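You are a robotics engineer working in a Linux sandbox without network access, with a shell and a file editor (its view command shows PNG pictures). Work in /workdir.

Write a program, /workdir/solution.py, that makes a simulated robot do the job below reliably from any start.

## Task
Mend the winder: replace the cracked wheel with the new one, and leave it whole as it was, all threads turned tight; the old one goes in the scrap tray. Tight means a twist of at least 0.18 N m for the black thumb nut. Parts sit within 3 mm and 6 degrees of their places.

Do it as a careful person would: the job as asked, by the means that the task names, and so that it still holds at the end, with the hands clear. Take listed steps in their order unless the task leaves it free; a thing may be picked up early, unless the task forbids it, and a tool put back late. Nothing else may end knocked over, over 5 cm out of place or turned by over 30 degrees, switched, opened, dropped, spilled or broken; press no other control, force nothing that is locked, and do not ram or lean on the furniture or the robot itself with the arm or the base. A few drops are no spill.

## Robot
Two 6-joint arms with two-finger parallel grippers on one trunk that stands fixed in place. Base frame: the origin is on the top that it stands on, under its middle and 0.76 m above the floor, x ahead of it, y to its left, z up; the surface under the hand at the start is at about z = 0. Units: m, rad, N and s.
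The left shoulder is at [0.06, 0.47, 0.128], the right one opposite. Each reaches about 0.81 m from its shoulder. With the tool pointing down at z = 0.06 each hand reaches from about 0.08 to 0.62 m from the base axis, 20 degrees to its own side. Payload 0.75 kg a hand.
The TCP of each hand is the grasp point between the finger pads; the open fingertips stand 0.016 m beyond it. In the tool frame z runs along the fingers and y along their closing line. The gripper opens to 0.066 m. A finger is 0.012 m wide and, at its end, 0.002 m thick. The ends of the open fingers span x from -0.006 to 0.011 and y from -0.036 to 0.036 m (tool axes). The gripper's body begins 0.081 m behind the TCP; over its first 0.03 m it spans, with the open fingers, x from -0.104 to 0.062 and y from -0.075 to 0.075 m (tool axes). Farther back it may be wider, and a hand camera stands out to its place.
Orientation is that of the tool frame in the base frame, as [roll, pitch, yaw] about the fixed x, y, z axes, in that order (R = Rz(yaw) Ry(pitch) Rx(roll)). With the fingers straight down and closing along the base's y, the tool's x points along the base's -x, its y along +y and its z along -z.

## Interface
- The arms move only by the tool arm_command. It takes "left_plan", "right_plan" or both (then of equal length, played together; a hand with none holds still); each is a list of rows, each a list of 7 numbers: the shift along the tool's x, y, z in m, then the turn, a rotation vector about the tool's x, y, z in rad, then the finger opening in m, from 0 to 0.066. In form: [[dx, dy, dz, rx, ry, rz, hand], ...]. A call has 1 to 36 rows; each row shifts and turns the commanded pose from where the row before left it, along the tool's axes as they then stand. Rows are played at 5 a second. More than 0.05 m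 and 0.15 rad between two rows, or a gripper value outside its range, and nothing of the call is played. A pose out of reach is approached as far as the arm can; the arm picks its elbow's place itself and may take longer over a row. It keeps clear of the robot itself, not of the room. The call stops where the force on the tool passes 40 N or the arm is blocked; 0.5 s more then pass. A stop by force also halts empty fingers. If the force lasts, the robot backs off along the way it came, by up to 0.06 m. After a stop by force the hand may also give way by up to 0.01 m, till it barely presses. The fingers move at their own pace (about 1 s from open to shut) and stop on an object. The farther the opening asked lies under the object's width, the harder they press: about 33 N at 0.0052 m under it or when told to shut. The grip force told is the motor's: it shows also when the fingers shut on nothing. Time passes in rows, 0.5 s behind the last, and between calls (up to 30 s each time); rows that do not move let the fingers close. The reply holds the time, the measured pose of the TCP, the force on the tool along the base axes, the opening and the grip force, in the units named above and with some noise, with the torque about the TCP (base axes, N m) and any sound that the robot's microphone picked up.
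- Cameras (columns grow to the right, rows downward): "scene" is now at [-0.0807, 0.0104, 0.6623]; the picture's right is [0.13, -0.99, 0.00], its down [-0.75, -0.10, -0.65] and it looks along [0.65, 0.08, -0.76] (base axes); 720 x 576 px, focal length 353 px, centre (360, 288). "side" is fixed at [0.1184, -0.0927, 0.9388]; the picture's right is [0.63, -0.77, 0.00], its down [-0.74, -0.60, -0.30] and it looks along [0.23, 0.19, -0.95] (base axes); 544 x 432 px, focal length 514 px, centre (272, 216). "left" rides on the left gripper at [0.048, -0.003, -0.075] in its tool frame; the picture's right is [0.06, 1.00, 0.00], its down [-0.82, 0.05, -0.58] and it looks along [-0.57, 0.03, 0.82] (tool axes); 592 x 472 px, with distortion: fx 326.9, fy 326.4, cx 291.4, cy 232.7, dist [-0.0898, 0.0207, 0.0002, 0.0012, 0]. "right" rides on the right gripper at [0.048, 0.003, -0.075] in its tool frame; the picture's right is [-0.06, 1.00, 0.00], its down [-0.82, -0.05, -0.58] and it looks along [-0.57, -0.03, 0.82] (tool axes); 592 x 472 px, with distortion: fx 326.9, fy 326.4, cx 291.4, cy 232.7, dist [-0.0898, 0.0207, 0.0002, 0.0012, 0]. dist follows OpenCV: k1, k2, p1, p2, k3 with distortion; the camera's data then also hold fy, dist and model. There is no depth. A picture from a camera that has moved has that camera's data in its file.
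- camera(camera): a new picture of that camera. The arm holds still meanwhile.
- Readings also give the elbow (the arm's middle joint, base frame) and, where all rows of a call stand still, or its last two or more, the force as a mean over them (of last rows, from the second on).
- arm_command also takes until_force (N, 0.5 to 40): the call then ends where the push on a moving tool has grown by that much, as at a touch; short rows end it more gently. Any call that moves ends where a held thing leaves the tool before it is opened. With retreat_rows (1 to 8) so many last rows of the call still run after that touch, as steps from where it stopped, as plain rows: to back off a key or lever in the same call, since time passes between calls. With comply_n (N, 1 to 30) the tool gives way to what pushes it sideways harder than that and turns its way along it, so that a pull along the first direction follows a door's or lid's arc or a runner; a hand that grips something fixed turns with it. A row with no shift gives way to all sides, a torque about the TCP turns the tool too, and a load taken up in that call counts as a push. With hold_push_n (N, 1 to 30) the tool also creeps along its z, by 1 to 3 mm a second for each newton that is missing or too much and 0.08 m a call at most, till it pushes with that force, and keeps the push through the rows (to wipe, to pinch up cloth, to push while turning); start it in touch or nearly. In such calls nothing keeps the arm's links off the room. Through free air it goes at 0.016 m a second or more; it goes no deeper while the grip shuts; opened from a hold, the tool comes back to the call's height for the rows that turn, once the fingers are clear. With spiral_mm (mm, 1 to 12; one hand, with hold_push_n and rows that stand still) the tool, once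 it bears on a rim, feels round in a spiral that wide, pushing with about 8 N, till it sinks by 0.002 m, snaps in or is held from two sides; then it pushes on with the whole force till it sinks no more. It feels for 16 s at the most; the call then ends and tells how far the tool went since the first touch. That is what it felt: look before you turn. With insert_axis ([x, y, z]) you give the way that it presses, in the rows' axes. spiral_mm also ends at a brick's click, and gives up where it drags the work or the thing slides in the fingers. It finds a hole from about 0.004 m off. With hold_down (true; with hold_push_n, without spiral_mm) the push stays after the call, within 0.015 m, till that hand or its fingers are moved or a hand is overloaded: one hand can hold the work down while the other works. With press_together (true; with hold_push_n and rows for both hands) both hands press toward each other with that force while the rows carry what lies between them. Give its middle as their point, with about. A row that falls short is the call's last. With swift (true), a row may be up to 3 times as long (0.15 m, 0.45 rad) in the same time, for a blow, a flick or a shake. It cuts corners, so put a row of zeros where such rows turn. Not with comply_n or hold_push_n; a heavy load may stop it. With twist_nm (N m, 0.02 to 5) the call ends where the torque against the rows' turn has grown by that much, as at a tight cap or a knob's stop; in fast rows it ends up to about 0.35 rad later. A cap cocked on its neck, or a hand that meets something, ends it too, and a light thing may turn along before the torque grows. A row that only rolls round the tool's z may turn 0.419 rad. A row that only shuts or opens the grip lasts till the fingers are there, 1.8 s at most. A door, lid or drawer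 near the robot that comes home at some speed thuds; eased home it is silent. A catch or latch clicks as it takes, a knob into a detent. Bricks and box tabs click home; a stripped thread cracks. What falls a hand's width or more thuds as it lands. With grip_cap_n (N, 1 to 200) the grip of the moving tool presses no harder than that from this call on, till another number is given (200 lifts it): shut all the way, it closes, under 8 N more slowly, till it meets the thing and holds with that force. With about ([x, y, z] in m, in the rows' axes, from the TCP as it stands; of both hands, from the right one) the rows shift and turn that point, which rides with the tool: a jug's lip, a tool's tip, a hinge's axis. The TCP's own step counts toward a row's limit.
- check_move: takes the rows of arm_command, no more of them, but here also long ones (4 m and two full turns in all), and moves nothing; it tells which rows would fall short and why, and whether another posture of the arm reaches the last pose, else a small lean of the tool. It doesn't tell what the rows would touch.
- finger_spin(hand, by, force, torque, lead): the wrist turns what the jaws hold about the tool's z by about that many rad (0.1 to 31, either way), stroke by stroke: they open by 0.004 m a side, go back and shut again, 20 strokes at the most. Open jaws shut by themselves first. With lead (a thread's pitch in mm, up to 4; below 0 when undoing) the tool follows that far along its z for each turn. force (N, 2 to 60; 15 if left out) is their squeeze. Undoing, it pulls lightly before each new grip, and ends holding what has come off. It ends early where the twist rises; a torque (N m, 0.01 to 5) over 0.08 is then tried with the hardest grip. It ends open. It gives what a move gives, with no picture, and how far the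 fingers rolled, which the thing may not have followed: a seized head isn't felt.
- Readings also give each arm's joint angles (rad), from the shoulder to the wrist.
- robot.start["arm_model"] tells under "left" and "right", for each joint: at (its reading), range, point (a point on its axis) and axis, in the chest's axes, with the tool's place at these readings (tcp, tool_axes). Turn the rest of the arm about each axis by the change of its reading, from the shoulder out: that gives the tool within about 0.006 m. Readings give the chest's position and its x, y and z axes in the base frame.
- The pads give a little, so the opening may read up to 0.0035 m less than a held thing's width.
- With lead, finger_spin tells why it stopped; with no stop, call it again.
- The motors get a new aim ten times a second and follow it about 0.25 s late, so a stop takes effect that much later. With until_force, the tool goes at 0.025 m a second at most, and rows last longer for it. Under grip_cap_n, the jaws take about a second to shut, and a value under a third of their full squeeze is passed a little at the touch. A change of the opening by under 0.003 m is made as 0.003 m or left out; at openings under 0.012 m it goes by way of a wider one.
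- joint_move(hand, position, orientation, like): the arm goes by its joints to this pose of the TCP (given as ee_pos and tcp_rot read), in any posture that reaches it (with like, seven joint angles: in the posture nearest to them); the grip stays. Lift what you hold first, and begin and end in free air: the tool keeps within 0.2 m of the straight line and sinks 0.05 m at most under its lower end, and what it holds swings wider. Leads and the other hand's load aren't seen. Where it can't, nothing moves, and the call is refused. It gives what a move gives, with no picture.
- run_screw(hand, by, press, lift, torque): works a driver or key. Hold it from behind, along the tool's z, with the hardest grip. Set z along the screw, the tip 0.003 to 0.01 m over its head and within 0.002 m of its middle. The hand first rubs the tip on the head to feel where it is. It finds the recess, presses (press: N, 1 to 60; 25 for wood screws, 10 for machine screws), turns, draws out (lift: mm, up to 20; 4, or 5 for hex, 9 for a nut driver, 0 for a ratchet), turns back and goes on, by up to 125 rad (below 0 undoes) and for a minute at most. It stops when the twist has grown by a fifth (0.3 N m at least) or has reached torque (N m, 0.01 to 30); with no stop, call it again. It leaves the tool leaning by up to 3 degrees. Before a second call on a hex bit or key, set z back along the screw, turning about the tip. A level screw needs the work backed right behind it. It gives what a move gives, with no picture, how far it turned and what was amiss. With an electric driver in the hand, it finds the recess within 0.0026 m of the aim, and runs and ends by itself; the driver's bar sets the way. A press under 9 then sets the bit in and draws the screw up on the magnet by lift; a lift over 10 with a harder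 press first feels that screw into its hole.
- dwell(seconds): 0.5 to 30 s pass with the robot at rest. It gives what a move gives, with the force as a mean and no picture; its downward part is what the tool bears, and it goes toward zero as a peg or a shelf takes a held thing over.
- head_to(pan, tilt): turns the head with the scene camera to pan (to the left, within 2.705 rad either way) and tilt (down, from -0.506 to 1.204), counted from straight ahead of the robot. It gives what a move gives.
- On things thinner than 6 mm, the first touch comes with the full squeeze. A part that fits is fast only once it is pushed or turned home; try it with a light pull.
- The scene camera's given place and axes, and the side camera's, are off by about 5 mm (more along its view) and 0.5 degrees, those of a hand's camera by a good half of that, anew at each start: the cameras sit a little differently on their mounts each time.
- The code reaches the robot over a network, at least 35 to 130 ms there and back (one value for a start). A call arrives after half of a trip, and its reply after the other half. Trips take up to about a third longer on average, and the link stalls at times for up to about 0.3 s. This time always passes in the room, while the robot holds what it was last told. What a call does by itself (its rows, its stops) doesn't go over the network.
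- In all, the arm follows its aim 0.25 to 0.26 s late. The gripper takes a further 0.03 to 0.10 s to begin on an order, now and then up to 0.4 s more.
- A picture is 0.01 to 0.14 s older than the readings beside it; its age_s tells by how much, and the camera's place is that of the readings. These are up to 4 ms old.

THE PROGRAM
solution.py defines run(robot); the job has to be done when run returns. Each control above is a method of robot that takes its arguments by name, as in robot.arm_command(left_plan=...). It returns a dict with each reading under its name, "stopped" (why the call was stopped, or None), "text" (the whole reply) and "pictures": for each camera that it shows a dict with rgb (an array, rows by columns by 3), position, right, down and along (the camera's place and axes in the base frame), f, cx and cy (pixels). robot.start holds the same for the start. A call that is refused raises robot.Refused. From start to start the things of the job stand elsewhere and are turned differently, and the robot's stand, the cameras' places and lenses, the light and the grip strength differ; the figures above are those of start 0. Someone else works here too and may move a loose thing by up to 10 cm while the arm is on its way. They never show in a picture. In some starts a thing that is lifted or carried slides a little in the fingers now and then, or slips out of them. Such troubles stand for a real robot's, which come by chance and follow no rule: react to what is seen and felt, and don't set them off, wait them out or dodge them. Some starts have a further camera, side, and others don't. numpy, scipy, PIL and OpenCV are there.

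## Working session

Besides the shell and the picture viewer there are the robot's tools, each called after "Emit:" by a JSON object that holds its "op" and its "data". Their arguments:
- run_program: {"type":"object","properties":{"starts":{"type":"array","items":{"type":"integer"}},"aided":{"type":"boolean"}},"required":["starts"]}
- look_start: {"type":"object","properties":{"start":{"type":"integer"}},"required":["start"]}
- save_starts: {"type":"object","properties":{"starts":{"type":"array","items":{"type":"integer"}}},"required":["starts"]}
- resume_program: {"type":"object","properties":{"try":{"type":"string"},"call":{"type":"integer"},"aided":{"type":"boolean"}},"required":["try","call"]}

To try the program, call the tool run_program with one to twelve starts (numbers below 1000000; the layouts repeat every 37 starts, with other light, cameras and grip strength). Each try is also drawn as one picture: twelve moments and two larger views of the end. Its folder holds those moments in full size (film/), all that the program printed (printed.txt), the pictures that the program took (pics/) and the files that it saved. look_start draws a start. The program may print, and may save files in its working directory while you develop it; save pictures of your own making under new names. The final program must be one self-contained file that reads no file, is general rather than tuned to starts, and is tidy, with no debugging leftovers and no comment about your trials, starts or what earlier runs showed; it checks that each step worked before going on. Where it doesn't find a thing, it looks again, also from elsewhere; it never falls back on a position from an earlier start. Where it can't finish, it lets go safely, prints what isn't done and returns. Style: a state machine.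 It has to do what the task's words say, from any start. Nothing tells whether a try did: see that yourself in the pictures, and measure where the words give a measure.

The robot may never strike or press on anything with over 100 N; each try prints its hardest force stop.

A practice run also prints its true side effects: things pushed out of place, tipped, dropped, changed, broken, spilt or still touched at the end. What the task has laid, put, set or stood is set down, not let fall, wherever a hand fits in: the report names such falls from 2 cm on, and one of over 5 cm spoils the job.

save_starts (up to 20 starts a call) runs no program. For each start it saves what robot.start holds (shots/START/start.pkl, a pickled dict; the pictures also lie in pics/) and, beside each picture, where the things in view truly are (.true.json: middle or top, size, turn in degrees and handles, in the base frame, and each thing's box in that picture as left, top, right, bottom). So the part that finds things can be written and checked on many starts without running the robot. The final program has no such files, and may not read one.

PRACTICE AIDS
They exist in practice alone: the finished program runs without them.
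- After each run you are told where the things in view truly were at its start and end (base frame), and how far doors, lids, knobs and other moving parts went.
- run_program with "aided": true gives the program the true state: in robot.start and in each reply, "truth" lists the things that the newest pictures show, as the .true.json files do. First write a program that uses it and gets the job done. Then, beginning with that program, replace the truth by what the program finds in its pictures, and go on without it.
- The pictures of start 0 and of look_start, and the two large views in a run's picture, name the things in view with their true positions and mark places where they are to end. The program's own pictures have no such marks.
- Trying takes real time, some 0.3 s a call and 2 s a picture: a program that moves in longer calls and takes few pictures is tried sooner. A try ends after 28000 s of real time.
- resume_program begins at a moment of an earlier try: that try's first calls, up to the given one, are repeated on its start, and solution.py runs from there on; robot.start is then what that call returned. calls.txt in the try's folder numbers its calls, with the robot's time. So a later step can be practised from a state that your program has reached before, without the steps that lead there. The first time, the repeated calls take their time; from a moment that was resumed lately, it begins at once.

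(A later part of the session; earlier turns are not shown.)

```bash
cd /workdir; cat src/d_arm.py src/e_parts.py
```

```text
# ---------------------------------------------------------------- arms

JOINTS = [0, 1, 3, 4, 5, 6]
SHOULDER, ELBOW, WRIST, ROLL = 1, 2, [3, 4], 5
# This bend only draws the wrist toward the shoulder. A stretched arm holds it loosely.
BEND = np.array([0, -0.47, 1, 0, -0.53, 0])


class Chain:
    """An arm's kinematics as its motors read them, in the base frame."""

    def __init__(self, start, side):
        model = start['arm_model'][side]
        chest = np.array(start['chest position']) * 1000
        self.rest = np.array(model['at'])[JOINTS]
        self.limits = np.array(model['range'])[JOINTS]
        self.points = np.array(model['point'])[JOINTS] * 1000 + chest
        self.axes = np.array(model['axis'])[JOINTS]
        self.axes /= norm(self.axes, axis=1, keepdims=True)
        self.tool = pose(np.array(model['tcp']) * 1000 + chest)
        self.tool[:3, :3] = nearest_rotation(model['tool_axes'])
        self.roll_sense = float(np.sign(self.axes[ROLL] @ self.tool[:3, 2]))

    def forward(self, q):
        """The tool's pose and its Jacobian."""
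        T, points, axes = np.eye(4), [], []
        for point, axis, angle in zip(self.points, self.axes, q - self.rest):
            points.append(apply(T, point))
            axes.append(T[:3, :3] @ axis)
            joint = pose(turn=axis * angle)
            joint[:3, 3] = point - joint[:3, :3] @ point
            T = T @ joint
        T = T @ self.tool
        return T, np.vstack([np.cross(axes, T[:3, 3] - points).T, np.array(axes).T])

    def inverse(self, goal, q):
        q = np.array(q, float)
        scale = np.array([1, 1, 1, 200, 200, 200.0])
        for _ in range(40):
            T, J = self.forward(q)
            miss = np.r_[goal[:3, 3] - T[:3, 3], turn_of(goal @ inv(T))] * scale
            if norm(miss) < 0.005:
                return q
            J = J * scale[:, None]
            step = np.linalg.solve(J.T @ J + 4 * np.eye(6), J.T @ miss)
            q += step * min(1, 0.3 / np.abs(step).max())
        raise Trouble('a pose is out of reach')


class Arm:
    """An arm that learns where its tool truly is and how its joints stick.

    `errors` holds the joints' zero offsets, the camera's offset on its mount, the winder's place
    in the base frame and a remainder that is only valid near the present posture.
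    """
    OFFSETS, MOUNT, WINDER, LOCAL = slice(0, 6), slice(6, 12), slice(12, 16), slice(16, 22)
    LOCAL_DOUBT = spread([0.5] * 3, [0.002] * 3)

    def __init__(self, robot, side):
        self.robot, self.side, self.chain = robot, side, Chain(robot.start, side)
        self.errors = np.zeros(22)
        self.doubt = spread([0.02, 0.015, 0.02, 0.05, 0.05, 0.05], [3] * 3, [0.005] * 3,
                            [0] * 4, np.sqrt(np.diag(self.LOCAL_DOUBT)))
        self.q, self.calibrated, self.fingers_known = None, False, False
        self.read(robot.start)
        self.aim, self.command = self.q.copy(), self.chain.forward(self.q)[0]
        self.opening = 66
        self.mount = inv(self.chain.forward(self.q)[0]) @ View(robot.start['pictures'][side]).place
        self.friction = np.array([[0, -13, 4, 2, -2, 0], [2, 20, 5, 2, 2, 3]]) * 1e-3
        self.friction_doubt = spread([0.005] * 6, [0.003] * 6)

    # ---- where the tool is

    def read(self, reply):
        self.reply = reply
        self.gap = reply[self.side + '_finger_gap'] * 1000
        q = np.array(reply[self.side + '_joint angles'])[JOINTS]
        T, J = self.chain.forward(q)
        turn = Rotation.from_euler('xyz', reply[self.side + '_tcp_rot']) * Rotation.from_matrix(T[:3, :3]).inv()
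        miss = np.r_[np.array(reply[self.side + '_ee_pos']) * 1000 - T[:3, 3], turn.as_rotvec()]
        weight = 1 / np.array([0.12] * 3 + [0.001] * 3)
        q += np.linalg.lstsq(np.vstack([J * weight[:, None], np.eye(6) / 0.0005]),
                             np.r_[miss * weight, np.zeros(6)], rcond=None)[0]
        if self.q is not None:
            travel = np.abs(q - self.q) @ [1, 1, 0.5, 0.5, 0.5, 0.1]
            self.forget(math.exp(-0.05 - travel / 0.3))
        self.q = q

    def forget(self, keep):
        self.errors[self.LOCAL] *= keep
        self.doubt[self.LOCAL] *= keep
        self.doubt[:, self.LOCAL] *= keep
        self.doubt[self.LOCAL, self.LOCAL] += (1 - keep ** 2) * self.LOCAL_DOUBT

    def assume_winder(self, place):
        self.errors[self.WINDER] = *place[:2, 3], 0, yaw_of(place)
        self.doubt[self.WINDER], self.doubt[:, self.WINDER] = 0, 0
        self.doubt[self.WINDER, self.WINDER] = spread([10, 10, 2, 0.03])
        self.calibrated = False

    def doubt_winder(self, by):
        self.doubt[self.WINDER, self.WINDER] += spread([by, by, 0, by / 100])

    def from_base(self, T):
        return inv(level(*self.errors[self.WINDER])) @ T

    def shoulder(self):
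        return self.from_base(pose(self.chain.points[SHOULDER]))[:2, 3]

    def span(self, place):
        return norm(place[:2, 3] - self.shoulder())

    def roll_for(self, goal):
        """About where the wrist's roll stands at an upright tool pose."""
        def twist(T):
            x, y = T[:2, 3] - self.shoulder()
            return math.atan2(y, x) - yaw_of(T)
        return wrap(self.q[ROLL] + self.chain.roll_sense * (twist(goal) - twist(self.tool())))

    def tool(self, q=None, errors=None):
        e = self.errors if errors is None else errors
        T = self.chain.forward((self.q if q is None else q) + e[self.OFFSETS])[0]
        T[:3, :3] = pose(turn=e[self.LOCAL][3:])[:3, :3] @ T[:3, :3]
        T[:3, 3] += e[self.LOCAL][:3]
        return inv(level(*e[self.WINDER])) @ T

    def height(self, point=TIPS):
        return apply(self.tool(), point)[2]

    def lens(self, errors=None):
        """The camera's pose in the tool frame."""
        e = (self.errors if errors is None else errors)[self.MOUNT]
        return self.mount @ pose(e[:3], e[3:])

    def eye(self, errors=None):
        return self.tool(errors=errors) @ self.lens(errors)

    def joints_for(self, goal, near=None):
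        e = self.errors
        T = level(*e[self.WINDER]) @ goal
        T[:3, :3] = pose(turn=-e[self.LOCAL][3:])[:3, :3] @ T[:3, :3]
        T[:3, 3] -= e[self.LOCAL][:3]
        return self.chain.inverse(T, (self.q if near is None else near) + e[self.OFFSETS]) - e[self.OFFSETS]

    def expect(self, model):
        """The pose that `model` makes of the errors, its Jacobian and its covariance."""
        T = model(self.errors)
        G = np.stack([log(inv(T) @ model(self.errors + 1e-4 * axis)) / 1e-4 for axis in np.eye(22)], 1)
        return T, G, G @ self.doubt @ G.T

    def learn(self, expected, fit):
        T, G, S = expected
        gain = self.doubt @ G.T @ inv(S)
        self.errors = self.errors + gain @ log(inv(T) @ fit.pose)
        self.doubt = self.doubt - gain @ (S - fit.doubt) @ gain.T
        self.doubt = (self.doubt + self.doubt.T) / 2

    def picture(self):
        return View(self.robot.camera(camera=self.side)['pictures'][self.side])

    # ---- moving

    def rows_to(self, aim):
        """Rows that take the command straight to the joints `aim`."""
        step = log(inv(self.command) @ self.chain.forward(aim)[0])
        n = max(1, math.ceil(norm(step[:3]) / 25), math.ceil(norm(step[3:]) / 0.14))
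        self.aim = np.array(aim)
        return [self.row(step[:3] / n @ pose(turn=step[3:] * k / n)[:3, :3], step[3:] / n) for k in range(n)]

    def rows_rolling(self, by):
        """Rows that roll the tool clockwise, as seen from above."""
        n = max(1, math.ceil(abs(by) / 0.41))
        self.aim[ROLL] += self.chain.roll_sense * by
        return [self.row(turn=(0, 0, by / n)) for _ in range(n)]

    def roll(self):
        return self.chain.roll_sense * self.aim[ROLL]

    def row(self, shift=(0, 0, 0), turn=(0, 0, 0)):
        self.command = self.command @ pose(shift, turn)
        return [*(float(v) / 1000 for v in shift), *map(float, turn), self.opening / 1000]

    def rows_still(self, count=1, opening=None):
        if opening is not None:
            self.opening = opening
        return [self.row()] * count

    def play(self, rows):
        for k in range(0, len(rows), 36):
            self.read(self.robot.arm_command(**{self.side + '_plan': rows[k:k + 36]}))
            if self.reply['stopped']:
                self.lose_aim()
                raise Trouble(f"the {self.side} arm was stopped: {self.reply['stopped']}")

    def lose_aim(self):
        """After a call that moved the command in its own way."""
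        self.aim, self.command = self.q.copy(), self.chain.forward(self.q)[0]
        self.friction_doubt += spread([0.005] * 6, [0] * 6)

    def follow(self, path, free=True, relax=True):
        """Lead the joints along `path`, each ahead by its friction; in free air, learn that friction."""
        sag, drag = self.friction
        rows, way, before, start = [], np.zeros(6), self.q, self.q
        for q in path:
            now = np.where(np.abs(q - before) > 3e-4, np.sign(q - before), 0)
            start = np.where(now * way < 0, before, start)
            way, before = np.where(now, now, way), np.where(now, q, before)
            rows += self.rows_to(q + sag + way * drag)
        lead = self.aim.copy()
        rows += self.rows_still(2)
        self.play(rows + (self.rows_to(path[-1] + sag) if relax else []))
        travel = np.minimum(0.3, np.abs(path[-1] - start))
        self.friction_doubt += spread(0.0005 + 0.005 * travel, [0.0004] * 6)
        self.friction_doubt[:6, :6] += np.outer(BEND, BEND) * (0.001 + 0.03 * travel[[SHOULDER, ELBOW]].max()) ** 2
        if free:
            moved = self.q - start
            way = np.where(np.abs(moved) > 0.003, np.sign(moved), way)
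            H = np.c_[np.eye(6), np.diag(way)]
            surprise = lead - self.q - H @ self.friction.ravel()
            slid = (way != 0) & ((moved * way > 0.002) | (surprise * way > 0))
            noise = spread(np.where(slid, 0.0018, 0.01)) + np.outer(BEND, BEND) * 0.006 ** 2
            gain = self.friction_doubt @ H.T @ inv(H @ self.friction_doubt @ H.T + noise)
            self.friction = self.friction + (gain @ surprise).reshape(2, 6)
            self.friction[1] = np.maximum(self.friction[1], 0.0005)
            self.friction_doubt -= gain @ H @ self.friction_doubt

    def line(self, goal, step=20.0):
        """Joint positions along the straight line to `goal`, rolling the way the wrist can."""
        T = self.tool()
        turn = wrap(yaw_of(goal) - yaw_of(T))
        straight = self.roll_for(pose(goal[:3, 3] - T[:3, 3]) @ T)
        straight = self.q[ROLL] + wrap(straight - self.q[ROLL])
        if abs(straight - self.chain.roll_sense * turn) > self.chain.limits[ROLL, 1] - 0.1:
            turn -= math.copysign(2 * math.pi, turn)
        lean = turn_of(inv(level(0, 0, 0, turn) @ T) @ goal)
        shift = goal[:3, 3] - T[:3, 3]
        n = max(1, math.ceil(norm(shift) / step), math.ceil((abs(turn) + norm(lean)) / 0.12))
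        path = [self.q]
        for k in np.arange(1, n + 1) / n:
            between = level(0, 0, 0, k * turn) @ T @ pose(turn=k * lean)
            between[:3, 3] = T[:3, 3] + k * shift
            path.append(self.joints_for(between, path[-1]))
        return path[1:]

    def can_reach(self, goal, above):
        """Whether the arm gets to `goal` and `above` it with something to spare."""
        outward = (goal[:2, 3] - self.shoulder()) / self.span(goal)
        try:
            path = self.line(level(*(10 * outward), above) @ goal, 100)
            path.append(self.joints_for(goal, path[-1]))
        except Trouble:
            return False
        low, high = self.chain.limits.T
        return bool(np.all((np.array(path) > low + 0.05) & (np.array(path) < high - 0.05)))

    def move(self, goal, step=20.0, free=True):
        self.follow(self.line(goal, step), free)

    def reach(self, goal, within=2.0, tries=4, step=20.0):
        for _ in range(tries):
            self.move(goal, step)
            if norm(self.tool()[:3, 3] - goal[:3, 3]) < within:
                return

    def grip(self, opening):
        self.play(self.rows_still(3, opening))

    def twist(self):
        """The torque that resists a clockwise roll."""
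        return -self.chain.forward(self.q)[0][:3, 2] @ self.reply[self.side + '_ft_torque']

    def rows_bearing(self, load=0.0):
        """Rows after which the arm only carries itself, or with `load` leans down on its shoulder."""
        aim = self.q + self.friction[0]
        aim[SHOULDER] += load
        return self.rows_to(aim)

    def swing(self, point, z):
        """The joints after the shoulder alone has brought `point` of the tool to the height z."""
        q, nudge = self.q.copy(), np.eye(6)[SHOULDER] * 1e-3
        for _ in range(4):
            now = apply(self.tool(q), point)[2]
            q += nudge * (z - now) / (apply(self.tool(q + nudge), point)[2] - now)
        return q

    def miss(self, goal, point):
        """How far beside its place in `goal` the shoulder alone would bring `point` of the tool."""
        target = apply(goal, point)
        return (target - apply(self.tool(self.swing(point, target[2])), point))[:2]

    def wrist_for(self, point, shift):
        """The change of the two wrist joints that moves `point` of the tool sideways by `shift`."""
        here = apply(self.tool(), point)
        J = np.stack([apply(self.tool(self.q + np.eye(6)[j] * 1e-3), point) - here for j in WRIST], 1)
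        change = np.zeros(6)
        change[WRIST] = np.linalg.lstsq(J[:2] / 1e-3, shift, rcond=None)[0]
        return change

    def line_up(self, goal, point, height, within=1.0):
        """Stop `height` over `goal`, so that the shoulder alone takes `point` of the tool onto it.

        Sticking joints cannot make small steps, so a joint that is off is drawn back and sent anew.
        """
        z = apply(goal, point)[2]
        wanted = self.joints_for(goal)
        nudge = np.eye(6)[SHOULDER] * 1e-3
        wanted += nudge * height / (apply(self.tool(wanted + nudge), point)[2] - z)
        if np.abs(wanted - self.q).max() > 0.04:
            self.move(self.tool(wanted), step=10)
        for k in range(14):
            miss = self.miss(goal, point)
            off = wanted - self.q
            if abs(off[ELBOW]) < 0.04:
                off -= off[ELBOW] * BEND
            coarse = np.abs(off) > [0.005, 1, 0.001, 0.018, 0.02, 0.008]
            coarse[SHOULDER] = not -3 < self.height(point) - z - height < 6
            if not coarse.any():
                if norm(miss) < within * (1 + k / 14):
                    return
                off = self.wrist_for(point, miss)
                coarse = np.abs(off) > 0.35 * np.abs(off).max()
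            end = self.q + off * coarse
            run_up = np.where(coarse & (np.abs(off) < 0.012), end - 0.016 * np.sign(off), (self.q + end) / 2)
            self.follow([run_up, run_up, (run_up + end) / 2, end])

    def sink(self, point, z, press=0.0):
        """Lower `point` of the tool to z with the shoulder alone; `press` aims that much lower."""
        end = self.swing(point, z - press)
        n = max(2, math.ceil(abs(end[SHOULDER] - self.q[SHOULDER]) / 0.006))
        self.follow([self.q + (end - self.q) * k / n for k in range(1, n + 1)], free=not press, relax=not press)
        return self.height(point)

    def settle(self, point, z, within, tries=3):
        """Bring `point` of the tool to the height z, aiming beyond it as far as that proves needed."""
        beyond = 0.0
        for _ in range(tries):
            if abs(self.height(point) - z) <= within:
                break
            beyond += 0.6 * (self.sink(point, z - beyond) - z)
        return self.height(point)

    def rub(self, point, target, radius):
        """Keep pressing and rub `point` of the tool round in circles that drift toward `target`."""
        miss = (target - apply(self.tool(), point))[:2]
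        middle = self.aim.copy()
        middle[WRIST] = (self.q + self.friction[0] + self.wrist_for(point, np.clip(1.5 * miss, -4, 4)))[WRIST]
        rows = []
        for angle in np.arange(16) * math.pi / 4:
            rows += self.rows_to(middle + self.wrist_for(point, radius * np.array([np.cos(angle), np.sin(angle)])))
        self.play(rows + self.rows_to(middle) + self.rows_still())
        return self.height(point)


# ---------------------------------------------------------------- parts

PITCH, THREAD = 1.0, 6.0
# The attitudes in which the tool may set a part down.
LEANS = [DOWN @ pose(turn=(side, ahead, 0)) for side in (-0.5, -0.25, 0, 0.25, 0.5)
         for ahead in np.arange(-10, 11) * 0.085]


class Part:
    """A loose part: its seat in the winder, how it is gripped and where it is now.

    It goes onto its seat over a pin that ends at the height `pin`. Standing upright, it is taken with
    the fingertips `grip` over its foot; `jaws` is the fingers' gap on it and round it.
    """

    def __init__(self, name, solids, seat=None, pin=0, grip=0, jaws=(0, 0), shell=None):
        self.name, self.solids, self.shell = name, solids, shell or solids
        self.seat, self.pin, self.grip, self.jaws = seat, pin, grip, jaws
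        self.round = not any(solids[0].half)
        self.points = np.vstack([solid.points[::4] for solid in solids])
        self.put(None)
        self.lost = True

    def put(self, place, seated=False):
        """From now on it lies at `place`, and `held` is its pose in the tool frame for the next grip."""
        self.place, self.seated, self.lost, self.arm = place, seated, False, None
        self.held = pose((0.0 if seated and self.solids is NUT else 2.0, 0, TIP + self.grip)) @ DOWN
        self.width, self.opening = self.jaws

    def pose(self):
        return self.arm.tool() @ self.held if self.arm else self.place

    def tool_at(self, place):
        return place @ inv(self.held)

    def heights(self, place):
        return apply(place, self.points)[:, 2]

    def turn_frame(self, place):
        """Take `place`, which differs only by the part's symmetry, as its pose from now on."""
        self.seat, self.place = self.seat @ inv(self.place) @ place, place

    def on_seat(self, place, play=2.2):
        off = inv(self.seat) @ place
        return (norm(off[:2, 3]) < 3 and -4 < off[2, 3] < play and tilt_of(off) < 0.25
                and (self.round or abs(wrap(yaw_of(off), math.pi)) < 0.06))

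    def attitudes(self):
        """The ways it may lie, but for those with its first solid merely turned over."""
        if self.round:
            angles = [(0, 0, 0), *product(np.arange(16) * math.pi / 8, np.arange(1, 6) * 0.3, [0])]
        else:
            angles = product(np.arange(18) * math.pi / 18, np.arange(-4, 5) * 0.15, (-0.5, 0, 0.5, math.pi / 2))
        return [pose(turn=Rotation.from_euler('ZYX', each).as_rotvec()) for each in angles]

    def holds(self):
        """Every grip by two opposite faces: its weakness, the tool's pose in the part's frame and its width."""
        steps = np.arange(24) * math.pi / 12
        for solid, leans in zip(self.solids, (steps, [math.pi])):
            if solid.r < 8:
                continue
            if self.round:
                sides, shifts = [((0, 0, angle), 2 * solid.r) for angle in steps], [0]
            else:
                sides = [((angle, 0, 0), (2 * solid.r, np.ptp(solid.z))[k % 2]) for k, angle in enumerate(steps[::6])]
                shifts = (-30, -15, 0, 15, 30)
            for (side, width), shift, lean, depth in product(sides, shifts, leans, (4.6, 2.8, 1.5)):
                tool = pose((shift, 0, np.mean(solid.z)), side) @ pose(turn=(0, lean, 0)) @ pose((-3, 0, depth - TIP))
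                yield abs(shift) / 60 + 1.5 / depth, tool, width - 1.2

    def righting(self, held):
        """For each of LEANS, how poor a way it is to set the part down from this hold."""
        leans = np.array(LEANS)[:, 2, :3]
        up = leans @ held[:3, 2]
        tilt = np.arccos(np.clip(up if self.round else np.abs(up), -1, 1))
        return 5 * np.maximum(tilt - 0.05, 0) + np.arccos(np.minimum(-leans[:, 2], 1))
```

```bash
cd /workdir; cat src/f_bench.py
```

```text
# ---------------------------------------------------------------- looking

CLEAR = 88.0        # height at which fingertips and carried parts pass over the winder
EASY_SPAN = 510.0   # distances from the shoulder at which a hand works easily, and at all
FULL_SPAN = 563.0
SWEEP = 2.8         # the wrist rolls from -SWEEP to SWEEP


class Bench:
    """What is known of the work place, and the ways of looking at it."""

    def __init__(self, robot):
        self.robot = robot
        self.arms = [Arm(robot, side) for side in ('left', 'right')]
        self.scene, self.board, self.bare = None, np.eye(4), None
        self.nuts = [Part(name, NUT, level(x, 0, 60), STUD_TOP, 4.5, (25.6, 36))
                     for name, x in (('far nut', STUD_X), ('near nut', -STUD_X))]
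        self.bridge = Part('bridge', BRIDGE, level(0, 0, 52), STUD_TOP, 1.5, (19.2, 28))
        self.old = Part('cracked wheel', wheel('brown'), level(0, 0, 26), AXLE_TOP, 13.5, (16.6, 28))
        self.new = Part('new wheel', wheel('red'), level(0, 0, 26), AXLE_TOP, 13.5, (16.6, 28))
        self.tray = Part('scrap tray', TRAY, shell=TRAY_SHELL)
        self.parts = [self.tray, *self.nuts, self.bridge, self.old, self.new]
        for part in (*self.nuts, self.bridge, self.old):
            part.put(part.seat, seated=True)

    def carried(self, arm):
        return next((part for part in self.parts if part.arm is arm), None)

    def scenery(self, without=None):
        """All known solids, grouped by their poses."""
        return [(WINDER, np.eye(4)), (BOARD, self.board)] + [
            (part.shell, part.pose()) for part in self.parts if part is not without and not part.lost]

    def fit(self, views, part, guess, doubt, reaches):
        others = self.scenery(part)
        return Fit(lambda T: [outline(view, view.eye, part.solids, T, others, 3) for view in views],
                   guess, doubt, reaches)

    def winder_edges(self, view, T, spacing=4):
        others = [(solids, T @ place) for solids, place in self.scenery()[1:]]
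        return outline(view, np.eye(4), WINDER, T, others, spacing)

    def vacant(self, part, place):
        """Whether no part of the same shape is known to lie at `place`."""
        middle = part.points.mean(0)
        return all(norm(apply(place, middle) - apply(twin.pose(), middle)) > 12 for twin in self.parts
                   if twin is not part and twin.solids is part.solids and not twin.lost)

    def candidates(self, view, part, centre=(0, 0), half=400):
        """Places on or near the board where the part seems to stand in this picture, the likeliest first."""
        chart = Chart(view, view.eye, centre, half, BOARD_Z + 0.75 * part.solids[0].z[1]).balance(self.board)
        yaws = np.zeros(1) if part.round else np.arange(-18, 18) * math.pi / 36
        before = 0.0 if part.place is None else yaw_of(part.place)
        places = [level(x, y, BOARD_Z, yaw) for x, y, yaw in chart.matches(part.solids, yaws + before)]
        return [T for T in places if self.vacant(part, T) and self.overhang(T[:3, 3]) < 100]

    # ---- the scene camera

    def overview(self):
        """A scene picture placed by the winder in it, or None without the winder."""
        view = View(self.robot.camera(camera='scene')['pictures']['scene'])
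        chart = Chart(view, view.place, (300, 0), 300, 26)
        for x, y, yaw in chart.matches(WINDER, np.arange(-36, 36) * math.pi / 36):
            fit = Fit(lambda T: [self.winder_edges(view, T, 2)], inv(view.place) @ level(x, y, 0, yaw),
                      spread([5, 5, 4], [0.01, 0.01, 0.05]), (6, 4, 2.5, 2))
            if fit.share > 0.6 and fit.count > 60:
                view.eye = inv(fit.pose)
                return view
        return None

    def chart_board(self):
        """Find the board, and how far each of its cells is from its rim and from anything on it."""
        chart = Chart(self.scene, self.scene.eye, (0, 0), 380, BOARD_Z).balance(self.board)
        for x, y, yaw in chart.matches(BOARD, np.arange(-10, 11) * 0.025, least=0.1)[:1]:
            self.board = level(x, y, 0, yaw)
        bare = cv2.GaussianBlur(chart.likeness('beige', 1.4), (0, 0), 1) > 0.5
        bare |= chart.beside(BOARD[0], self.board) > -5
        margin = cv2.distanceTransform(bare.astype(np.uint8), cv2.DIST_L2, 5) * Chart.CELL
        self.bare = chart.xy, np.minimum(margin, -chart.beside(BOARD[0], self.board))

    # ---- the hand cameras

    def look(self, arm):
        """Take a picture with the hand, and learn from its load and from the winder."""
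        view = arm.picture()
        view.mask_fingers(inv(arm.lens()), arm.gap)
        if self.carried(arm):
            view.eye = arm.eye()
            self.sight_load(arm, view, self.carried(arm))
        view.winder = self.sight_winder(arm, view)
        view.eye = arm.eye()
        return view

    def sight_fingers(self, arm, views, least):
        """Find the open fingers before the camera: they alone are dark in all these pictures."""
        blend = copy(views[0])
        blend.rgb, blend.free = np.max([view.rgb for view in views], 0), np.ones_like(blend.free)
        T, G, S = arm.expect(lambda errors: inv(arm.lens(errors)))
        S += spread([0.1] * 3, [0.001] * 3)
        fit = best_fit(Fit(lambda T: [finger_edges(blend, T, arm.gap)], T, S, (10, 6, 4, 2.5), start)
                       for start in rough_poses(finger_edges(blend, T, arm.gap), T, S))
        if fit.share > least:
            arm.learn((T, G, S), fit)
            arm.fingers_known = True

    def sight_load(self, arm, view, part):
        """See how the part sits in the fingers: as before, slid between them, or also turned."""
        def attempt(slide, turn, reaches):
            doubt = turned(spread([slide, 0.3, 0.8 * slide], [0.005, turn, 0.005]), part.held)
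            return self.fit([view], part, part.pose(), doubt, reaches)

        if arm.gap < part.width - 4:
            raise Trouble(f'the {part.name} has slipped from the fingers')
        fit, slid = attempt(2, 0.01, (10, 5, 2.5, 2.5)), attempt(6, 0.01, (24, 12, 6, 2.5, 2.5))
        if slid.count > 1.15 * fit.count:
            fit = slid
        if fit.share < 0.5:
            fit = best_fit([fit, attempt(6, 0.15, (24, 12, 6, 2.5, 2.5))])
        if fit.share > 0.45:
            part.held = inv(arm.tool()) @ fit.pose

    def sight_winder(self, arm, view):
        """Correct the arm by the winder's outline; returns how many points of it were found."""
        def attempt(wide):
            T, G, S = arm.expect(lambda errors: inv(arm.eye(errors)))
            starts = rough_poses(self.winder_edges(view, T, 12), T, S) if wide else [T]
            reaches = (14, 10, 6, 4, 2.5) if wide else (8, 4, 2.5)
            return (T, G, S), best_fit(Fit(lambda T: [self.winder_edges(view, T)], T, S, reaches, start)
                                       for start in starts)

        expected, fit = attempt(wide=not arm.calibrated)
        in_view = len(self.winder_edges(view, expected[0]))
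        if fit.share < 0.7 and in_view > 100:
            doubt = arm.doubt.copy()
            arm.doubt_winder(10)
            second = attempt(wide=True)
            if second[1].share > 0.7 and second[1].count > 1.2 * fit.count:
                expected, fit = second
            else:
                arm.doubt = doubt
        if fit.share > 0.55 and fit.count >= 30:
            arm.learn(expected, fit)
            return fit.count
        if in_view > 200:
            raise Trouble('the winder is not where it was')
        return 0

    def sight(self, view, part, guess, rise=1.0):
        """The part's outline fitted near `guess`, lying as it does there."""
        spin = 0.001 if part.round and tilt_of(guess) < ASKEW else 0.1
        doubt = turned(spread([4, 4, rise], [0.004, 0.004, spin]), guess)
        fit = self.fit([view], part, guess, doubt, (16, 8, 4, 2.5))
        fit.share *= fit.count >= 20
        return fit

    def find(self, arm, part):
        """Look at a part that lies under the hand; returns how far it is from where it was thought."""
        view, before = self.look(arm), part.place
        if part.seated:
            return 0.0
        fit = self.sight(view, part, before)
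        if fit.share < 0.9 and tilt_of(before) < ASKEW:
            for guess in self.candidates(view, part, before[:2, 3], 140)[:3]:
                if norm(guess[:2, 3] - fit.pose[:2, 3]) < 8:
                    break
                other = self.sight(view, part, guess)
                if other.share > max(fit.share + 0.02, 0.65) and other.count > 0.7 * fit.count:
                    fit = other
        if fit.share < 0.55:
            part.lost = True
            raise Trouble(f'the {part.name} is not where it was')
        part.place = upright(fit.pose)
        return norm(part.place[:2, 3] - before[:2, 3])

    def locate(self, views, part, centre):
        """The part's pose, however it lies, if these pictures show it round `centre`, else None."""
        body = part.solids[0]
        charts = [Chart(view, view.eye, centre, 124, np.arange(0, 100, Chart.CELL)).balance(self.board)
                  for view in views]
        guesses = carve(charts, body, part.attitudes())
        if part.round:
            guesses += [T @ pose((0, 0, sum(body.z)), (0, math.pi, 0)) for T in guesses]
        guesses += [T for T in (part.place, part.seat) if T is not None]
        best, most = None, 40
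        for guess in guesses:
            doubt = spread([3] * 3, [0.2, 0.2, 0.001 if part.round else 0.1])
            place = self.fit(views, part, guess, doubt, (10, 6, 4, 2.5, 2.5)).pose
            fits = [self.fit([view], part, place, spread([1] * 3, [0.005] * 3), (4, 2.5)) for view in views]
            score = sum(2 * fit.count - fit.total for fit in fits) * (1 if self.resting(part, place) else 0.7)
            if score > most and sum(fit.count >= 20 for fit in fits) > 1 and self.vacant(part, place):
                best, most = upright(place), score
        return best

    # ---- room to work

    def room(self, points, without=None):
        """How far each point lies beside the nearest known thing that stands higher."""
        return np.min([solid.distance(apply(inv(place), points))
                       for solids, place in self.scenery(without) for solid in solids], 0)

    def resting(self, part, place):
        """Whether the part at `place` neither floats over what is under it nor sinks into it."""
        above, below = (self.room(apply(raised(place, by), part.points), part).min() for by in (2.1, -2.1))
        return below < -1.5 < above

    def overhang(self, points):
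        """How far these points reach beyond the board's rim."""
        return BOARD[0].distance(apply(inv(self.board), points) * (1, 1, 0)).max()

    def clearance(self):
        """The height at which the hand and its load pass over everything."""
        return max([CLEAR] + [part.heights(part.place).max() + 8 for part in self.parts
                              if not (part.arm or part.seated or part.lost)])

    def facing(self, arm, part, place, turns=None):
        """`place`, turned as the part's symmetry allows or by one of `turns`, to suit wrist, fingers and camera."""
        hull = hand_hull(part.opening)
        outward = math.atan2(place[1, 3], place[0, 3]) if norm(place[:2, 3]) > 20 else None

        def cost(turn):
            tool = part.tool_at(place @ level(0, 0, 0, turn))
            roll = abs(arm.roll_for(tool))
            if not part.round:
                return 100 * (roll > SWEEP) + turn
            view = 0.2 * roll if outward is None else abs(wrap(yaw_of(tool) - outward))
            return 100 * (roll > SWEEP) + view - min(self.room(apply(tool, hull), part).min(), 8)

        if turns is None:
            turns = np.arange(16) * math.pi / 8 - yaw_of(place) if part.round else (0, math.pi)
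        return place @ level(0, 0, 0, min(turns, key=cost))

    def free_places(self, part, arms):
        """Places on the bare board near the winder and within reach of all `arms`, the best first."""
        cells, margin = self.bare
        body = part.solids[0]
        room = self.room(np.dstack([cells, np.full(margin.shape, BOARD_Z + 1)]), part)
        slack = np.minimum(2 * (margin - body.r + 6), room - body.r - (4 if part.round else 14))
        span, widest = (np.max([norm(cells - arm.shoulder(), axis=2) for arm in group], 0)
                        for group in (arms, self.arms))
        # What both arms reach is kept free for passing things on, and the far rim for the hand's width.
        far = (cells - self.board[:2, 3]) @ arms[0].from_base(np.eye(4))[:2, 0]
        toll = 150 * (widest < FULL_SPAN + 14) + 3 * np.maximum(span - EASY_SPAN, 0) + 4 * np.maximum(far - 55, 0)
        toll = np.where(span < FULL_SPAN - 11, toll, np.inf)
        options = []
        for way in [(0, 0)] if part.round else [(0, 1), (1, 0)]:
            shifts = [np.multiply(way, round(k * body.half[0] / Chart.CELL)) for k in np.linspace(-1, 1, 7)]
            least = np.min([np.roll(slack, shift, (0, 1)) for shift in shifts], 0)
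            cost = norm(cells, axis=2) + np.max([np.roll(toll, shift, (0, 1)) for shift in shifts], 0)
            cost = np.where(least >= 0, cost - 6 * np.minimum(least, 22), np.inf)
            while np.isfinite(cost.min()):
                cell = np.unravel_index(cost.argmin(), cost.shape)
                options.append((cost[cell], *cells[cell], -way[1] * math.pi / 2))
                cost[norm(cells - cells[cell], axis=2) < 35] = np.inf
        if not options:
            raise Trouble(f'there is no room for the {part.name}')
        return [level(x, y, BOARD_Z, yaw) for _, x, y, yaw in sorted(options)]

    def best_reach(self, arm, part, options):
        """Of (cost, tool pose, opening, ...) options, the best for which the hand has room and reach."""
        best = (np.inf,)
        for cost, tool, opening, *rest in sorted(options, key=lambda option: option[0]):
            if cost >= best[0]:
                break
            hull = apply(raised(tool, -0.8), hand_hull(opening))
            room = self.room(hull, part).min()
            cost += 0.2 * max(5 - room, 0) + max(self.overhang(hull), 0) / 40
            if room > 0.5 and cost < best[0] and arm.can_reach(tool, self.clearance() - hull[:, 2].min()):
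                best = (cost, tool, opening, *rest)
        return best

    def best_hold(self, arm, part):
        """The cost, tool pose, opening and width of this arm's best grip on a part that lies awkwardly."""
        options = []
        for weakness, tool, width in part.holds():
            lean, slant = math.pi - tilt_of(part.place @ tool), abs((part.place @ tool)[2, 1])
            if lean < 0.9 and slant < 0.7:
                cost = weakness + lean + 2 * slant + part.righting(inv(tool)).min()
                options.append((cost, part.place @ tool, min(width + 10 + 35 * slant, 66), width))
        return self.best_reach(arm, part, options)

    def in_tray(self, part):
        if part.lost or part.arm or self.tray.lost:
            return False
        x, y, z = apply(inv(self.tray.place) @ part.place, part.points.mean(0))
        return abs(x) < 42 and abs(y) < 37 and z < 30

    def awkward(self, part):
        """Whether a part that is still needed lies where the usual grip does not take it."""
        if part.seated or part is self.tray or (part is self.old and self.in_tray(part)):
            return False
        if tilt_of(part.place) > ASKEW or part.place[2, 3] > BOARD_Z + 7:
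            return True
        arm = min(self.arms, key=lambda arm: arm.span(part.place))
        hull = apply(part.tool_at(self.facing(arm, part, part.place)), hand_hull(part.opening))
        return arm.span(part.place) > FULL_SPAN or self.room(hull + (0, 0, 3), part).min() < 0.5
```

```bash
cd /workdir; cat src/g_hands.py src/h_job.py
```

```text
# ---------------------------------------------------------------- handling

TIGHT = 0.18        # N m
SEAT_RATE = 0.7     # N m that a seated nut gains for each further rad


class Hands(Bench):
    """The ways of handling the parts."""

    def __init__(self, robot):
        super().__init__(robot)
        self.active, self.in_work = None, None

    def hand_for(self, *places):
        """The arm that reaches all these places best, ready for work."""
        def cost(arm):
            span = max(arm.span(place) for place in places)
            return max(span, FULL_SPAN), arm is not self.active, span
        return self.engage(min(self.arms, key=cost))

    def engage(self, arm):
        if self.active not in (None, arm):
            self.rest(self.active)
        self.active = arm
        if not arm.calibrated:
            self.calibrate(arm)
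        return arm

    def station(self, arm, point, z, span, yaw):
        """An upright tool pose over `point`, or as near to it as `span` from the shoulder allows."""
        away = point - arm.shoulder()
        return level(*(arm.shoulder() + away * min(1, span / norm(away))), z + self.clearance() - CLEAR, yaw) @ DOWN

    def calibrate(self, arm):
        """Look at the winder from several sides, to learn the arm's errors and friction."""
        if not self.carried(arm):
            arm.opening = 66
        first, views = yaw_of(arm.tool()), []
        for z, span, turn in ((170, 510, 0), (140, 520, 1.5), (125, 540, 0),
                              (125, 490, 2.2), (125, 460, 0.8), (150, 520, -0.6)):
            goal = self.station(arm, np.zeros(2), z, span, first)
            goal = goal @ level(0, 0, 0, -turn * arm.chain.roll_sense * np.sign(arm.roll_for(goal)))
            arm.move(raised(goal, max(0, self.clearance() - self.lowest(arm, goal))))
            views.append(self.look(arm))
            if len(views) >= 3 and not arm.fingers_known:
                self.sight_fingers(arm, views, least=1.04 - 0.04 * len(views))
            if len(views) >= 3 and arm.fingers_known and sum(view.winder > 100 for view in views) >= 2:
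                arm.calibrated = True
                return
        raise Trouble(f'the {arm.side} hand does not see both its fingers and the winder')

    def hunt(self, part):
        """Look for the part from four sides: where it was, where the scene picture hints, then everywhere."""
        hints = [T[:2, 3] for T in self.candidates(self.scene, part)]
        if part.place is not None:
            hints = sorted([part.place[:2, 3], *hints], key=lambda point: norm(point - part.place[:2, 3]))
        searched = []
        for centre in hints + [apply(self.board, (0, y, 0))[:2] for y in (0, -190, 190)]:
            if any(norm(centre - point) < 70 for point in searched):
                continue
            searched.append(centre)
            place = self.locate(self.scan(centre), part, centre)
            if place is None:
                continue
            if part.seat is not None and part.on_seat(place, THREAD + 4 if part in self.nuts else 2.2):
                height = np.clip(place[2, 3] - part.seat[2, 3], 0, THREAD if part in self.nuts else 0)
                return part.put(raised(part.seat, height), seated=True)
            return part.put(place)
        raise Trouble(f'the {part.name} is not to be seen')

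    def scan(self, centre):
        """Four pictures from over the board near `centre`, each with the wrist rolled further."""
        point = apply(self.board, np.clip(apply(inv(self.board), (*centre, 0)), (-120, -220, 0), (60, 220, 0)))
        arm = self.hand_for(pose(point))
        self.rise(arm)
        arm.opening, views = 66, []
        for roll in np.array([2.1, 0.7, -0.7, -2.1]) * math.copysign(1, arm.q[ROLL]):
            goal = self.station(arm, point[:2], 140, 530, 0)
            arm.move(goal @ level(0, 0, 0, (roll - arm.roll_for(goal)) * arm.chain.roll_sense))
            views.append(self.look(arm))
        return views

    def lowest(self, arm, tool):
        """The height of the lowest point of the hand and its load, with the tool at this pose."""
        part = self.carried(arm)
        low = apply(tool, hand_hull(arm.gap))[:, 2].min()
        return min(low, part.heights(tool @ part.held).min()) if part else low

    def rise(self, arm):
        """Go straight up till the hand and its load are clear."""
        low = self.lowest(arm, arm.tool())
        if low < self.clearance() - 5:
            arm.move(raised(arm.tool(), self.clearance() - low), step=5, free=low > 70 or not self.carried(arm))

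    def travel(self, arm, goal):
        """Go over the tool pose `goal`, clear of everything."""
        self.rise(arm)
        arm.move(raised(goal, self.clearance() - self.lowest(arm, goal)))

    def rest(self, arm):
        self.rise(arm)
        arm.move(arm.from_base(level(220, math.copysign(360, arm.chain.points[0, 1]), 220) @ DOWN))
        self.active = None

    def approach(self, arm, part, usual=True):
        """Bring the open fingers round the part, for the usual grip or else for the one chosen."""
        self.rise(arm)
        self.in_work, arm.opening = part, part.opening
        for _ in range(5):
            if usual:
                part.turn_frame(self.facing(arm, part, part.place))
            hover = max(15, part.heights(part.place).max() + 3 - apply(part.tool_at(part.place), TIPS)[2])
            self.travel(arm, part.tool_at(part.place))
            if self.find(arm, part) > 12:
                continue
            arm.reach(raised(part.tool_at(part.place), hover + 2), within=3)
            if self.find(arm, part) > 5:
                continue
            arm.line_up(part.tool_at(part.place), TIPS, hover)
            self.find(arm, part)
            if norm(arm.miss(part.tool_at(part.place), TIPS)) < 2.5:
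                z = apply(part.tool_at(part.place), TIPS)[2]
                if arm.settle(TIPS, z, 2.2 if usual else 1.2) > z + 3.5:
                    raise Trouble(f'the fingers do not get down round the {part.name}')
                return
        raise Trouble(f'the hand does not get over the {part.name}')

    def close(self, arm, part):
        arm.grip(0)
        if abs(arm.gap - part.width) > 2.8:
            raise Trouble(f'the fingers did not close on the {part.name}')

    def carry_off(self, arm, part):
        """Lift the part that the fingers have closed on; they have centred and squared it."""
        squared = level(0, 0, 0, yaw_of(arm.tool()) - yaw_of(part.tool_at(part.place))) @ part.place
        squared[:3, 3] = part.place[:3, 3]
        held = inv(arm.tool()) @ squared
        held[1, 3] = part.held[1, 3]
        part.arm, part.held, part.seated = arm, held, False
        arm.doubt_winder(0.5)
        self.rise(arm)
        self.look(arm)

    def take(self, arm, part, usual=True):
        self.approach(arm, part, usual)
        self.close(arm, part)
        self.carry_off(arm, part)

    def fetch(self, part, target):
        """Take the part in a hand that reaches `target`, passing it over the board if need be."""
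        if min(max(arm.span(part.place), arm.span(target)) for arm in self.arms) > FULL_SPAN:
            giver, taker = (min(self.arms, key=lambda arm: arm.span(T)) for T in (part.place, target))
            if giver is not taker and taker.span(part.place) > FULL_SPAN:
                self.take(self.engage(giver), part)
                self.park(part, self.arms)
        self.take(self.hand_for(part.place, target), part)

    def retrieve(self, part):
        """Take a part that lies awkwardly by whatever grip serves best, and lay it down anew."""
        holds = {arm: self.best_hold(arm, part) for arm in self.arms}
        arm = min(holds, key=lambda arm: holds[arm][0])
        if np.isinf(holds[arm][0]):
            raise Trouble(f'no hand can take the {part.name} as it lies')
        _, tool, part.opening, part.width = holds[arm]
        part.held = inv(tool) @ part.place
        self.take(self.engage(arm), part, usual=False)
        self.lay_down(part)

    def let_go(self, part, seated=False):
        arm, place, opening = part.arm, part.pose(), part.opening
        arm.play(arm.rows_bearing())
        part.put(upright(place), seated)
        arm.grip(opening)

    def set_down(self, part, place):
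        """Lower the part, which hangs over `place`, till it stands; then let go and draw back."""
        arm, z = part.arm, place[2, 3]
        arm.reach(raised(part.tool_at(place), 12), within=3, tries=2, step=10)
        self.look(arm)
        for _ in range(4):
            reached = arm.sink(part.held[:3, 3], z, press=6)
            if reached > z + 4:
                raise Trouble(f'something is in the way of the {part.name}')
            if reached > z - 3:
                break
            z = reached
        self.let_go(part)
        arm.move(raised(arm.tool(), 28), step=5)

    def park(self, part, arms=()):
        """Stand a part that is held by the usual grip on the board, and see it standing."""
        arm = part.arm
        place = self.facing(arm, part, self.free_places(part, arms or [arm])[0])
        self.travel(arm, part.tool_at(place))
        self.set_down(part, place)
        self.find(arm, part)

    def lay_down(self, part):
        """Put a part on the board however it is held, as nearly upright as the hand can lean."""
        arm, options = self.engage(part.arm), []
        places = self.free_places(part, [arm])
        turns = np.arange(16) * math.pi / 8 if part.round else (0, math.pi)
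        for cost, lean in sorted(zip(part.righting(part.held), LEANS), key=lambda pair: pair[0])[:30]:
            attitude = pose(turn=turn_of(lean @ part.held))
            attitude = level(0, 0, -part.heights(attitude).min(), -math.atan2(*attitude[1::-1, 0])) @ attitude
            for (rank, place), turn in product(enumerate(places), turns):
                place = place @ level(0, 0, 0, turn) @ attitude
                options.append((cost + 0.03 * rank, part.tool_at(place), part.opening, place))
        cost, *choice = self.best_reach(arm, part, options)
        if np.isinf(cost):
            raise Trouble(f'there is no room to lay the {part.name} down')
        self.travel(arm, choice[0])
        self.set_down(part, choice[-1])
        self.rise(arm)
        part.lost = True

    def slip_on(self, part):
        """Bring the carried part onto its pin or pins."""
        arm = part.arm
        entry = self.facing(arm, part, raised(part.seat, part.pin - part.seat[2, 3]))
        self.travel(arm, part.tool_at(entry))
        for _ in range(4):
            self.look(arm)
            arm.reach(raised(part.tool_at(entry), 9), within=3, step=8)
            self.look(arm)
            foot = part.held[:3, 3]
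            arm.line_up(part.tool_at(entry), foot, 6)
            z = arm.sink(foot, part.pin, press=6)
            for radius in (3, 4, 5, 6, 7):
                if z > part.pin - 2.5:
                    z = arm.rub(foot, entry[:3, 3], radius)
            arm.doubt_winder(0.5)
            if z <= part.pin - 2.5:
                return entry
            self.rise(arm)
        raise Trouble(f'the {part.name} does not go onto its place')

    def slide_home(self, part):
        """Put the carried wheel or bridge on its seat, let go and see it lying there."""
        arm, entry = part.arm, self.slip_on(part)
        foot, seat = part.held[:3, 3], part.seat[2, 3]
        arm.move(raised(part.tool_at(entry), seat - part.pin), step=2.5, free=False)
        z = arm.sink(foot, seat, press=4)
        for radius in (3, 5, 7):
            if z > seat + 2:
                arm.sink(foot, seat, press=8)
                z = arm.rub(foot, entry[:3, 3], radius)
        if z > seat + 4:
            raise Trouble(f'the {part.name} does not slide home')
        self.let_go(part, seated=True)
        self.check_seat(arm, part)

    def check_seat(self, arm, part):
        """Draw back and see from up to three sides whether the part lies on its seat."""
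        self.rise(arm)
        for turn in (0, 1.2, -2.4):
            if turn:
                arm.move(arm.tool() @ level(0, 0, 0, turn))
            fit = self.sight(self.look(arm), part, part.seat, rise=3)
            if fit.share > 0.55 and part.on_seat(fit.pose):
                return part.put(part.seat, seated=True)
        raise Trouble(f'the {part.name} does not lie on its seat')

    def wind_back(self, arm, nut, to):
        """Open the fingers round the nut on its stud and grip it anew, at the start of a stroke."""
        z = max(nut.place[2, 3] + nut.grip - 0.5, nut.seat[2, 3] + 6)
        arm.play(arm.rows_bearing() + arm.rows_still(3, 42))
        if arm.height() < nut.seat[2, 3] + 4 and arm.settle(TIPS, z + 1, 3, tries=5) < nut.seat[2, 3] + 3:
            raise Trouble('the fingers hang too low to turn the nut')
        arm.play(arm.rows_rolling(to - arm.roll()) + arm.rows_still())
        arm.doubt_winder(0.5)
        self.look(arm)
        arm.line_up(level(*nut.seat[:2, 3], z + TIP, yaw_of(arm.tool())) @ DOWN, TIPS, 0)
        arm.settle(TIPS, z, 2.2)
        self.close(arm, nut)

    def thread(self, nut, turn):
        """Keep count of the nut's height on its stud as it is turned clockwise."""
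        height = nut.place[2, 3] - nut.seat[2, 3] - PITCH * turn / (2 * math.pi)
        nut.place = raised(nut.seat, np.clip(height, 0, THREAD))

    def unscrew(self, arm, nut):
        """Turn the nut stroke by stroke under a light pull, till it follows that pull."""
        for _ in range(14):
            self.wind_back(arm, nut, SWEEP)
            before, pull = arm.height(), -arm.friction[1, SHOULDER] - 0.012
            arm.play(arm.rows_bearing(pull) + arm.rows_rolling(-SWEEP - arm.roll()) + arm.rows_still(2))
            for _ in range(2):
                if 1.8 < arm.height() - before < 4.5:
                    arm.play(arm.rows_bearing(pull - 0.003) + arm.rows_still(2))
            if arm.height() - before > 4:
                nut.place = raised(nut.place, arm.height() - before)
                return self.carry_off(arm, nut)
            self.thread(nut, -2 * SWEEP)
        raise Trouble(f'the {nut.name} does not come off')

    def screw_down(self, arm, nut):
        """Turn the nut in steps that shorten as its twist grows, till a fresh grip finds it tight."""
        free, twists, aim = [0.05], [], TIGHT + 0.08
        for _ in range(15):
            self.wind_back(arm, nut, -SWEEP)
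            rows, step = arm.rows_bearing(arm.friction[1, SHOULDER]), 0.06
            twists.append(0.0)
            while arm.roll() + step < SWEEP + 0.1 and min(twists[-2:]) < aim - 0.02:
                arm.play(rows + arm.rows_rolling(step))
                self.thread(nut, step)
                twist = arm.twist()
                if twist < 0.12:
                    free.append(twist)
                twists.append(twist - max(np.median(free), 0))
                longest = 0.12 if max(twists[-8:]) > 0.14 else 0.38
                rows, step = [], np.clip((aim - twists[-1]) / SEAT_RATE, 0.03, longest)
            if arm.roll() < 0.3 - SWEEP:
                print(f'The {nut.name} is tight, at about {np.mean(twists[-2:]):.2f} N m.')
                arm.play(arm.rows_bearing())
                return arm.grip(nut.opening)
        self.unscrew(arm, nut)
        raise Trouble(f'the {nut.name} did not come tight')


# ---------------------------------------------------------------- the job

SETBACKS = 12
STEPS = dict(undo_nuts='undoing the thumb nuts', lift_bridge='lifting the bridge off',
             scrap_wheel='putting the cracked wheel in the scrap tray', fit_wheel='fitting the new wheel',
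             fit_bridge='putting the bridge back', screw_nuts='tightening the thumb nuts',
             withdraw='drawing the hands back')


class Job(Hands):
    """The state machine. Each state does what is still to do of its step and names the next state.

    After a setback it goes through recover, survey, search and tidy back to the step at hand.
    """

    def __init__(self, robot):
        super().__init__(robot)
        self.step, self.tight, self.setbacks = 'undo_nuts', [], 0

    def run(self, state='survey'):
        while state != 'done':
            if state in STEPS:
                self.step = state
            state = self.attempt(getattr(self, state)) or ('recover' if self.setbacks <= SETBACKS else 'give_up')

    def attempt(self, action, *arguments):
        try:
            return action(*arguments)
        except (Trouble, self.robot.Refused, np.linalg.LinAlgError) as trouble:
            print(f'Setback in {action.__name__}: {trouble}.')
            self.setbacks += 1
            return None

    def survey(self):
        """Find the winder and the bare board in the scene picture, with the arms out of the way."""
        for arm in sorted(self.arms, key=lambda arm: arm is not self.active):
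            self.rest(arm)
        view = self.overview()
        for pan, tilt in ((0, 0.95), (0.5, 0.9), (-0.5, 0.9), (0, 0.7)):
            if view is None:
                self.robot.head_to(pan=pan, tilt=tilt)
                view = self.overview()
        if view is None:
            raise Trouble('the winder is not to be seen')
        winder = view.place @ inv(view.eye)
        shift = np.eye(4) if self.scene is None else self.scene.eye @ inv(self.scene.place) @ winder
        if norm(shift[:2, 3]) + 150 * abs(yaw_of(shift)) > 6:
            for part in self.parts:
                part.lost |= not (part.seated or part.arm)
        for arm in self.arms:
            arm.assume_winder(winder)
        self.scene = view
        self.chart_board()
        for part in self.parts:
            if part.place is None:
                for place in self.candidates(view, part)[:1]:
                    part.put(place)
        return 'search'

    def search(self):
        """Empty the hands and find whatever is missing."""
        for part in self.parts:
            if part.arm:
                self.lay_down(part)
        for part in self.parts:
            if part.lost:
                self.hunt(part)
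        return 'tidy'

    def tidy(self):
        """Stand whatever lies awkwardly upright on the board."""
        for part in self.parts:
            for _ in range(4):
                if self.awkward(part):
                    self.retrieve(part)
                    self.hunt(part)
            if self.awkward(part):
                raise Trouble(f'the {part.name} does not come to stand upright')
        return self.step

    def undo_nuts(self):
        for nut in self.nuts:
            if nut.seated:
                arm = self.hand_for(*(each.seat for each in self.nuts), self.tray.place)
                self.approach(arm, nut)
                self.unscrew(arm, nut)
                self.park(nut)
        return 'lift_bridge'

    def lift_bridge(self):
        if self.bridge.seated:
            self.take(self.hand_for(self.bridge.seat), self.bridge)
            self.park(self.bridge)
        return 'scrap_wheel'

    def scrap_wheel(self):
        if self.in_tray(self.old):
            return 'fit_wheel'
        self.fetch(self.old, self.tray.place)
        arm = self.old.arm
        for _ in range(4):
            # Turned toward a corner of the tray, the camera sees two of its walls.
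            place = self.facing(arm, self.old, raised(self.tray.place, 4), np.arange(1, 8, 2) * math.pi / 4)
            self.travel(arm, self.old.tool_at(place))
            if self.find(arm, self.tray) > 10:
                continue
            arm.move(raised(self.old.tool_at(place), 32))
            if self.find(arm, self.tray) > 10:
                continue
            self.set_down(self.old, place)
            self.find(arm, self.old)
            self.find(arm, self.tray)
            if self.in_tray(self.old):
                return 'fit_wheel'
            break
        raise Trouble('the scrap tray does not stay in place')

    def fit_wheel(self):
        if not self.new.seated:
            self.fetch(self.new, self.new.seat)
            self.slide_home(self.new)
        return 'fit_bridge'

    def fit_bridge(self):
        if not self.bridge.seated:
            self.fetch(self.bridge, self.bridge.seat)
            self.slide_home(self.bridge)
        return 'screw_nuts'

    def screw_nuts(self):
        for nut in self.nuts:
            if nut in self.tight:
                continue
            if nut.seated:
                arm = self.hand_for(nut.seat)
                self.approach(arm, nut)
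            else:
                self.fetch(nut, nut.seat)
                arm = nut.arm
                self.slip_on(nut)
                arm.sink(nut.held[:3, 3], nut.seat[2, 3] + THREAD, press=2)
                self.let_go(nut, seated=True)
                nut.place = raised(nut.seat, THREAD)
            self.screw_down(arm, nut)
            self.check_seat(arm, nut)
            self.tight.append(nut)
        return 'withdraw'

    def withdraw(self):
        if self.active:
            self.rest(self.active)
        print('The winder is mended and the cracked wheel lies in the scrap tray.')
        return 'done'

    def recover(self):
        """Free the hands from whatever they touch, and doubt the place of the part in work."""
        for arm in self.arms:
            self.ease(arm)
        if self.in_work and not self.in_work.arm and self.in_work not in self.tight:
            self.in_work.lost = True
        self.in_work = None
        return 'survey'

    def ease(self, arm):
        """Stop pressing, and open the fingers unless they still carry a part."""
        part = self.carried(arm)
        if part:
            arm.play(arm.rows_bearing() + arm.rows_still(3))
            if arm.gap < part.width - 4:
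                part.put(part.pose())
                part.lost = True
        elif arm.opening < 28:
            arm.grip(min(max(arm.gap + 9, 28), 66))

    def give_up(self):
        """Set down what is held, draw the hands back and tell what is left to do."""
        for arm in sorted(self.arms, key=lambda arm: arm is not self.active):
            self.attempt(self.ease, arm)
            for way in (self.lay_down, self.lower):
                if self.carried(arm):
                    self.attempt(way, self.carried(arm))
            self.attempt(self.rest, arm)
        print('Not done: ' + ', '.join(list(STEPS.values())[list(STEPS).index(self.step):]) + '.')
        return 'done'

    def lower(self, part):
        """Let the part down onto whatever is under it."""
        for _ in range(40):
            z = part.arm.height() - 8
            if part.arm.sink(TIPS, z, press=4) > z + 5:
                break
        self.let_go(part)


def run(robot):
    Job(robot).run()
```

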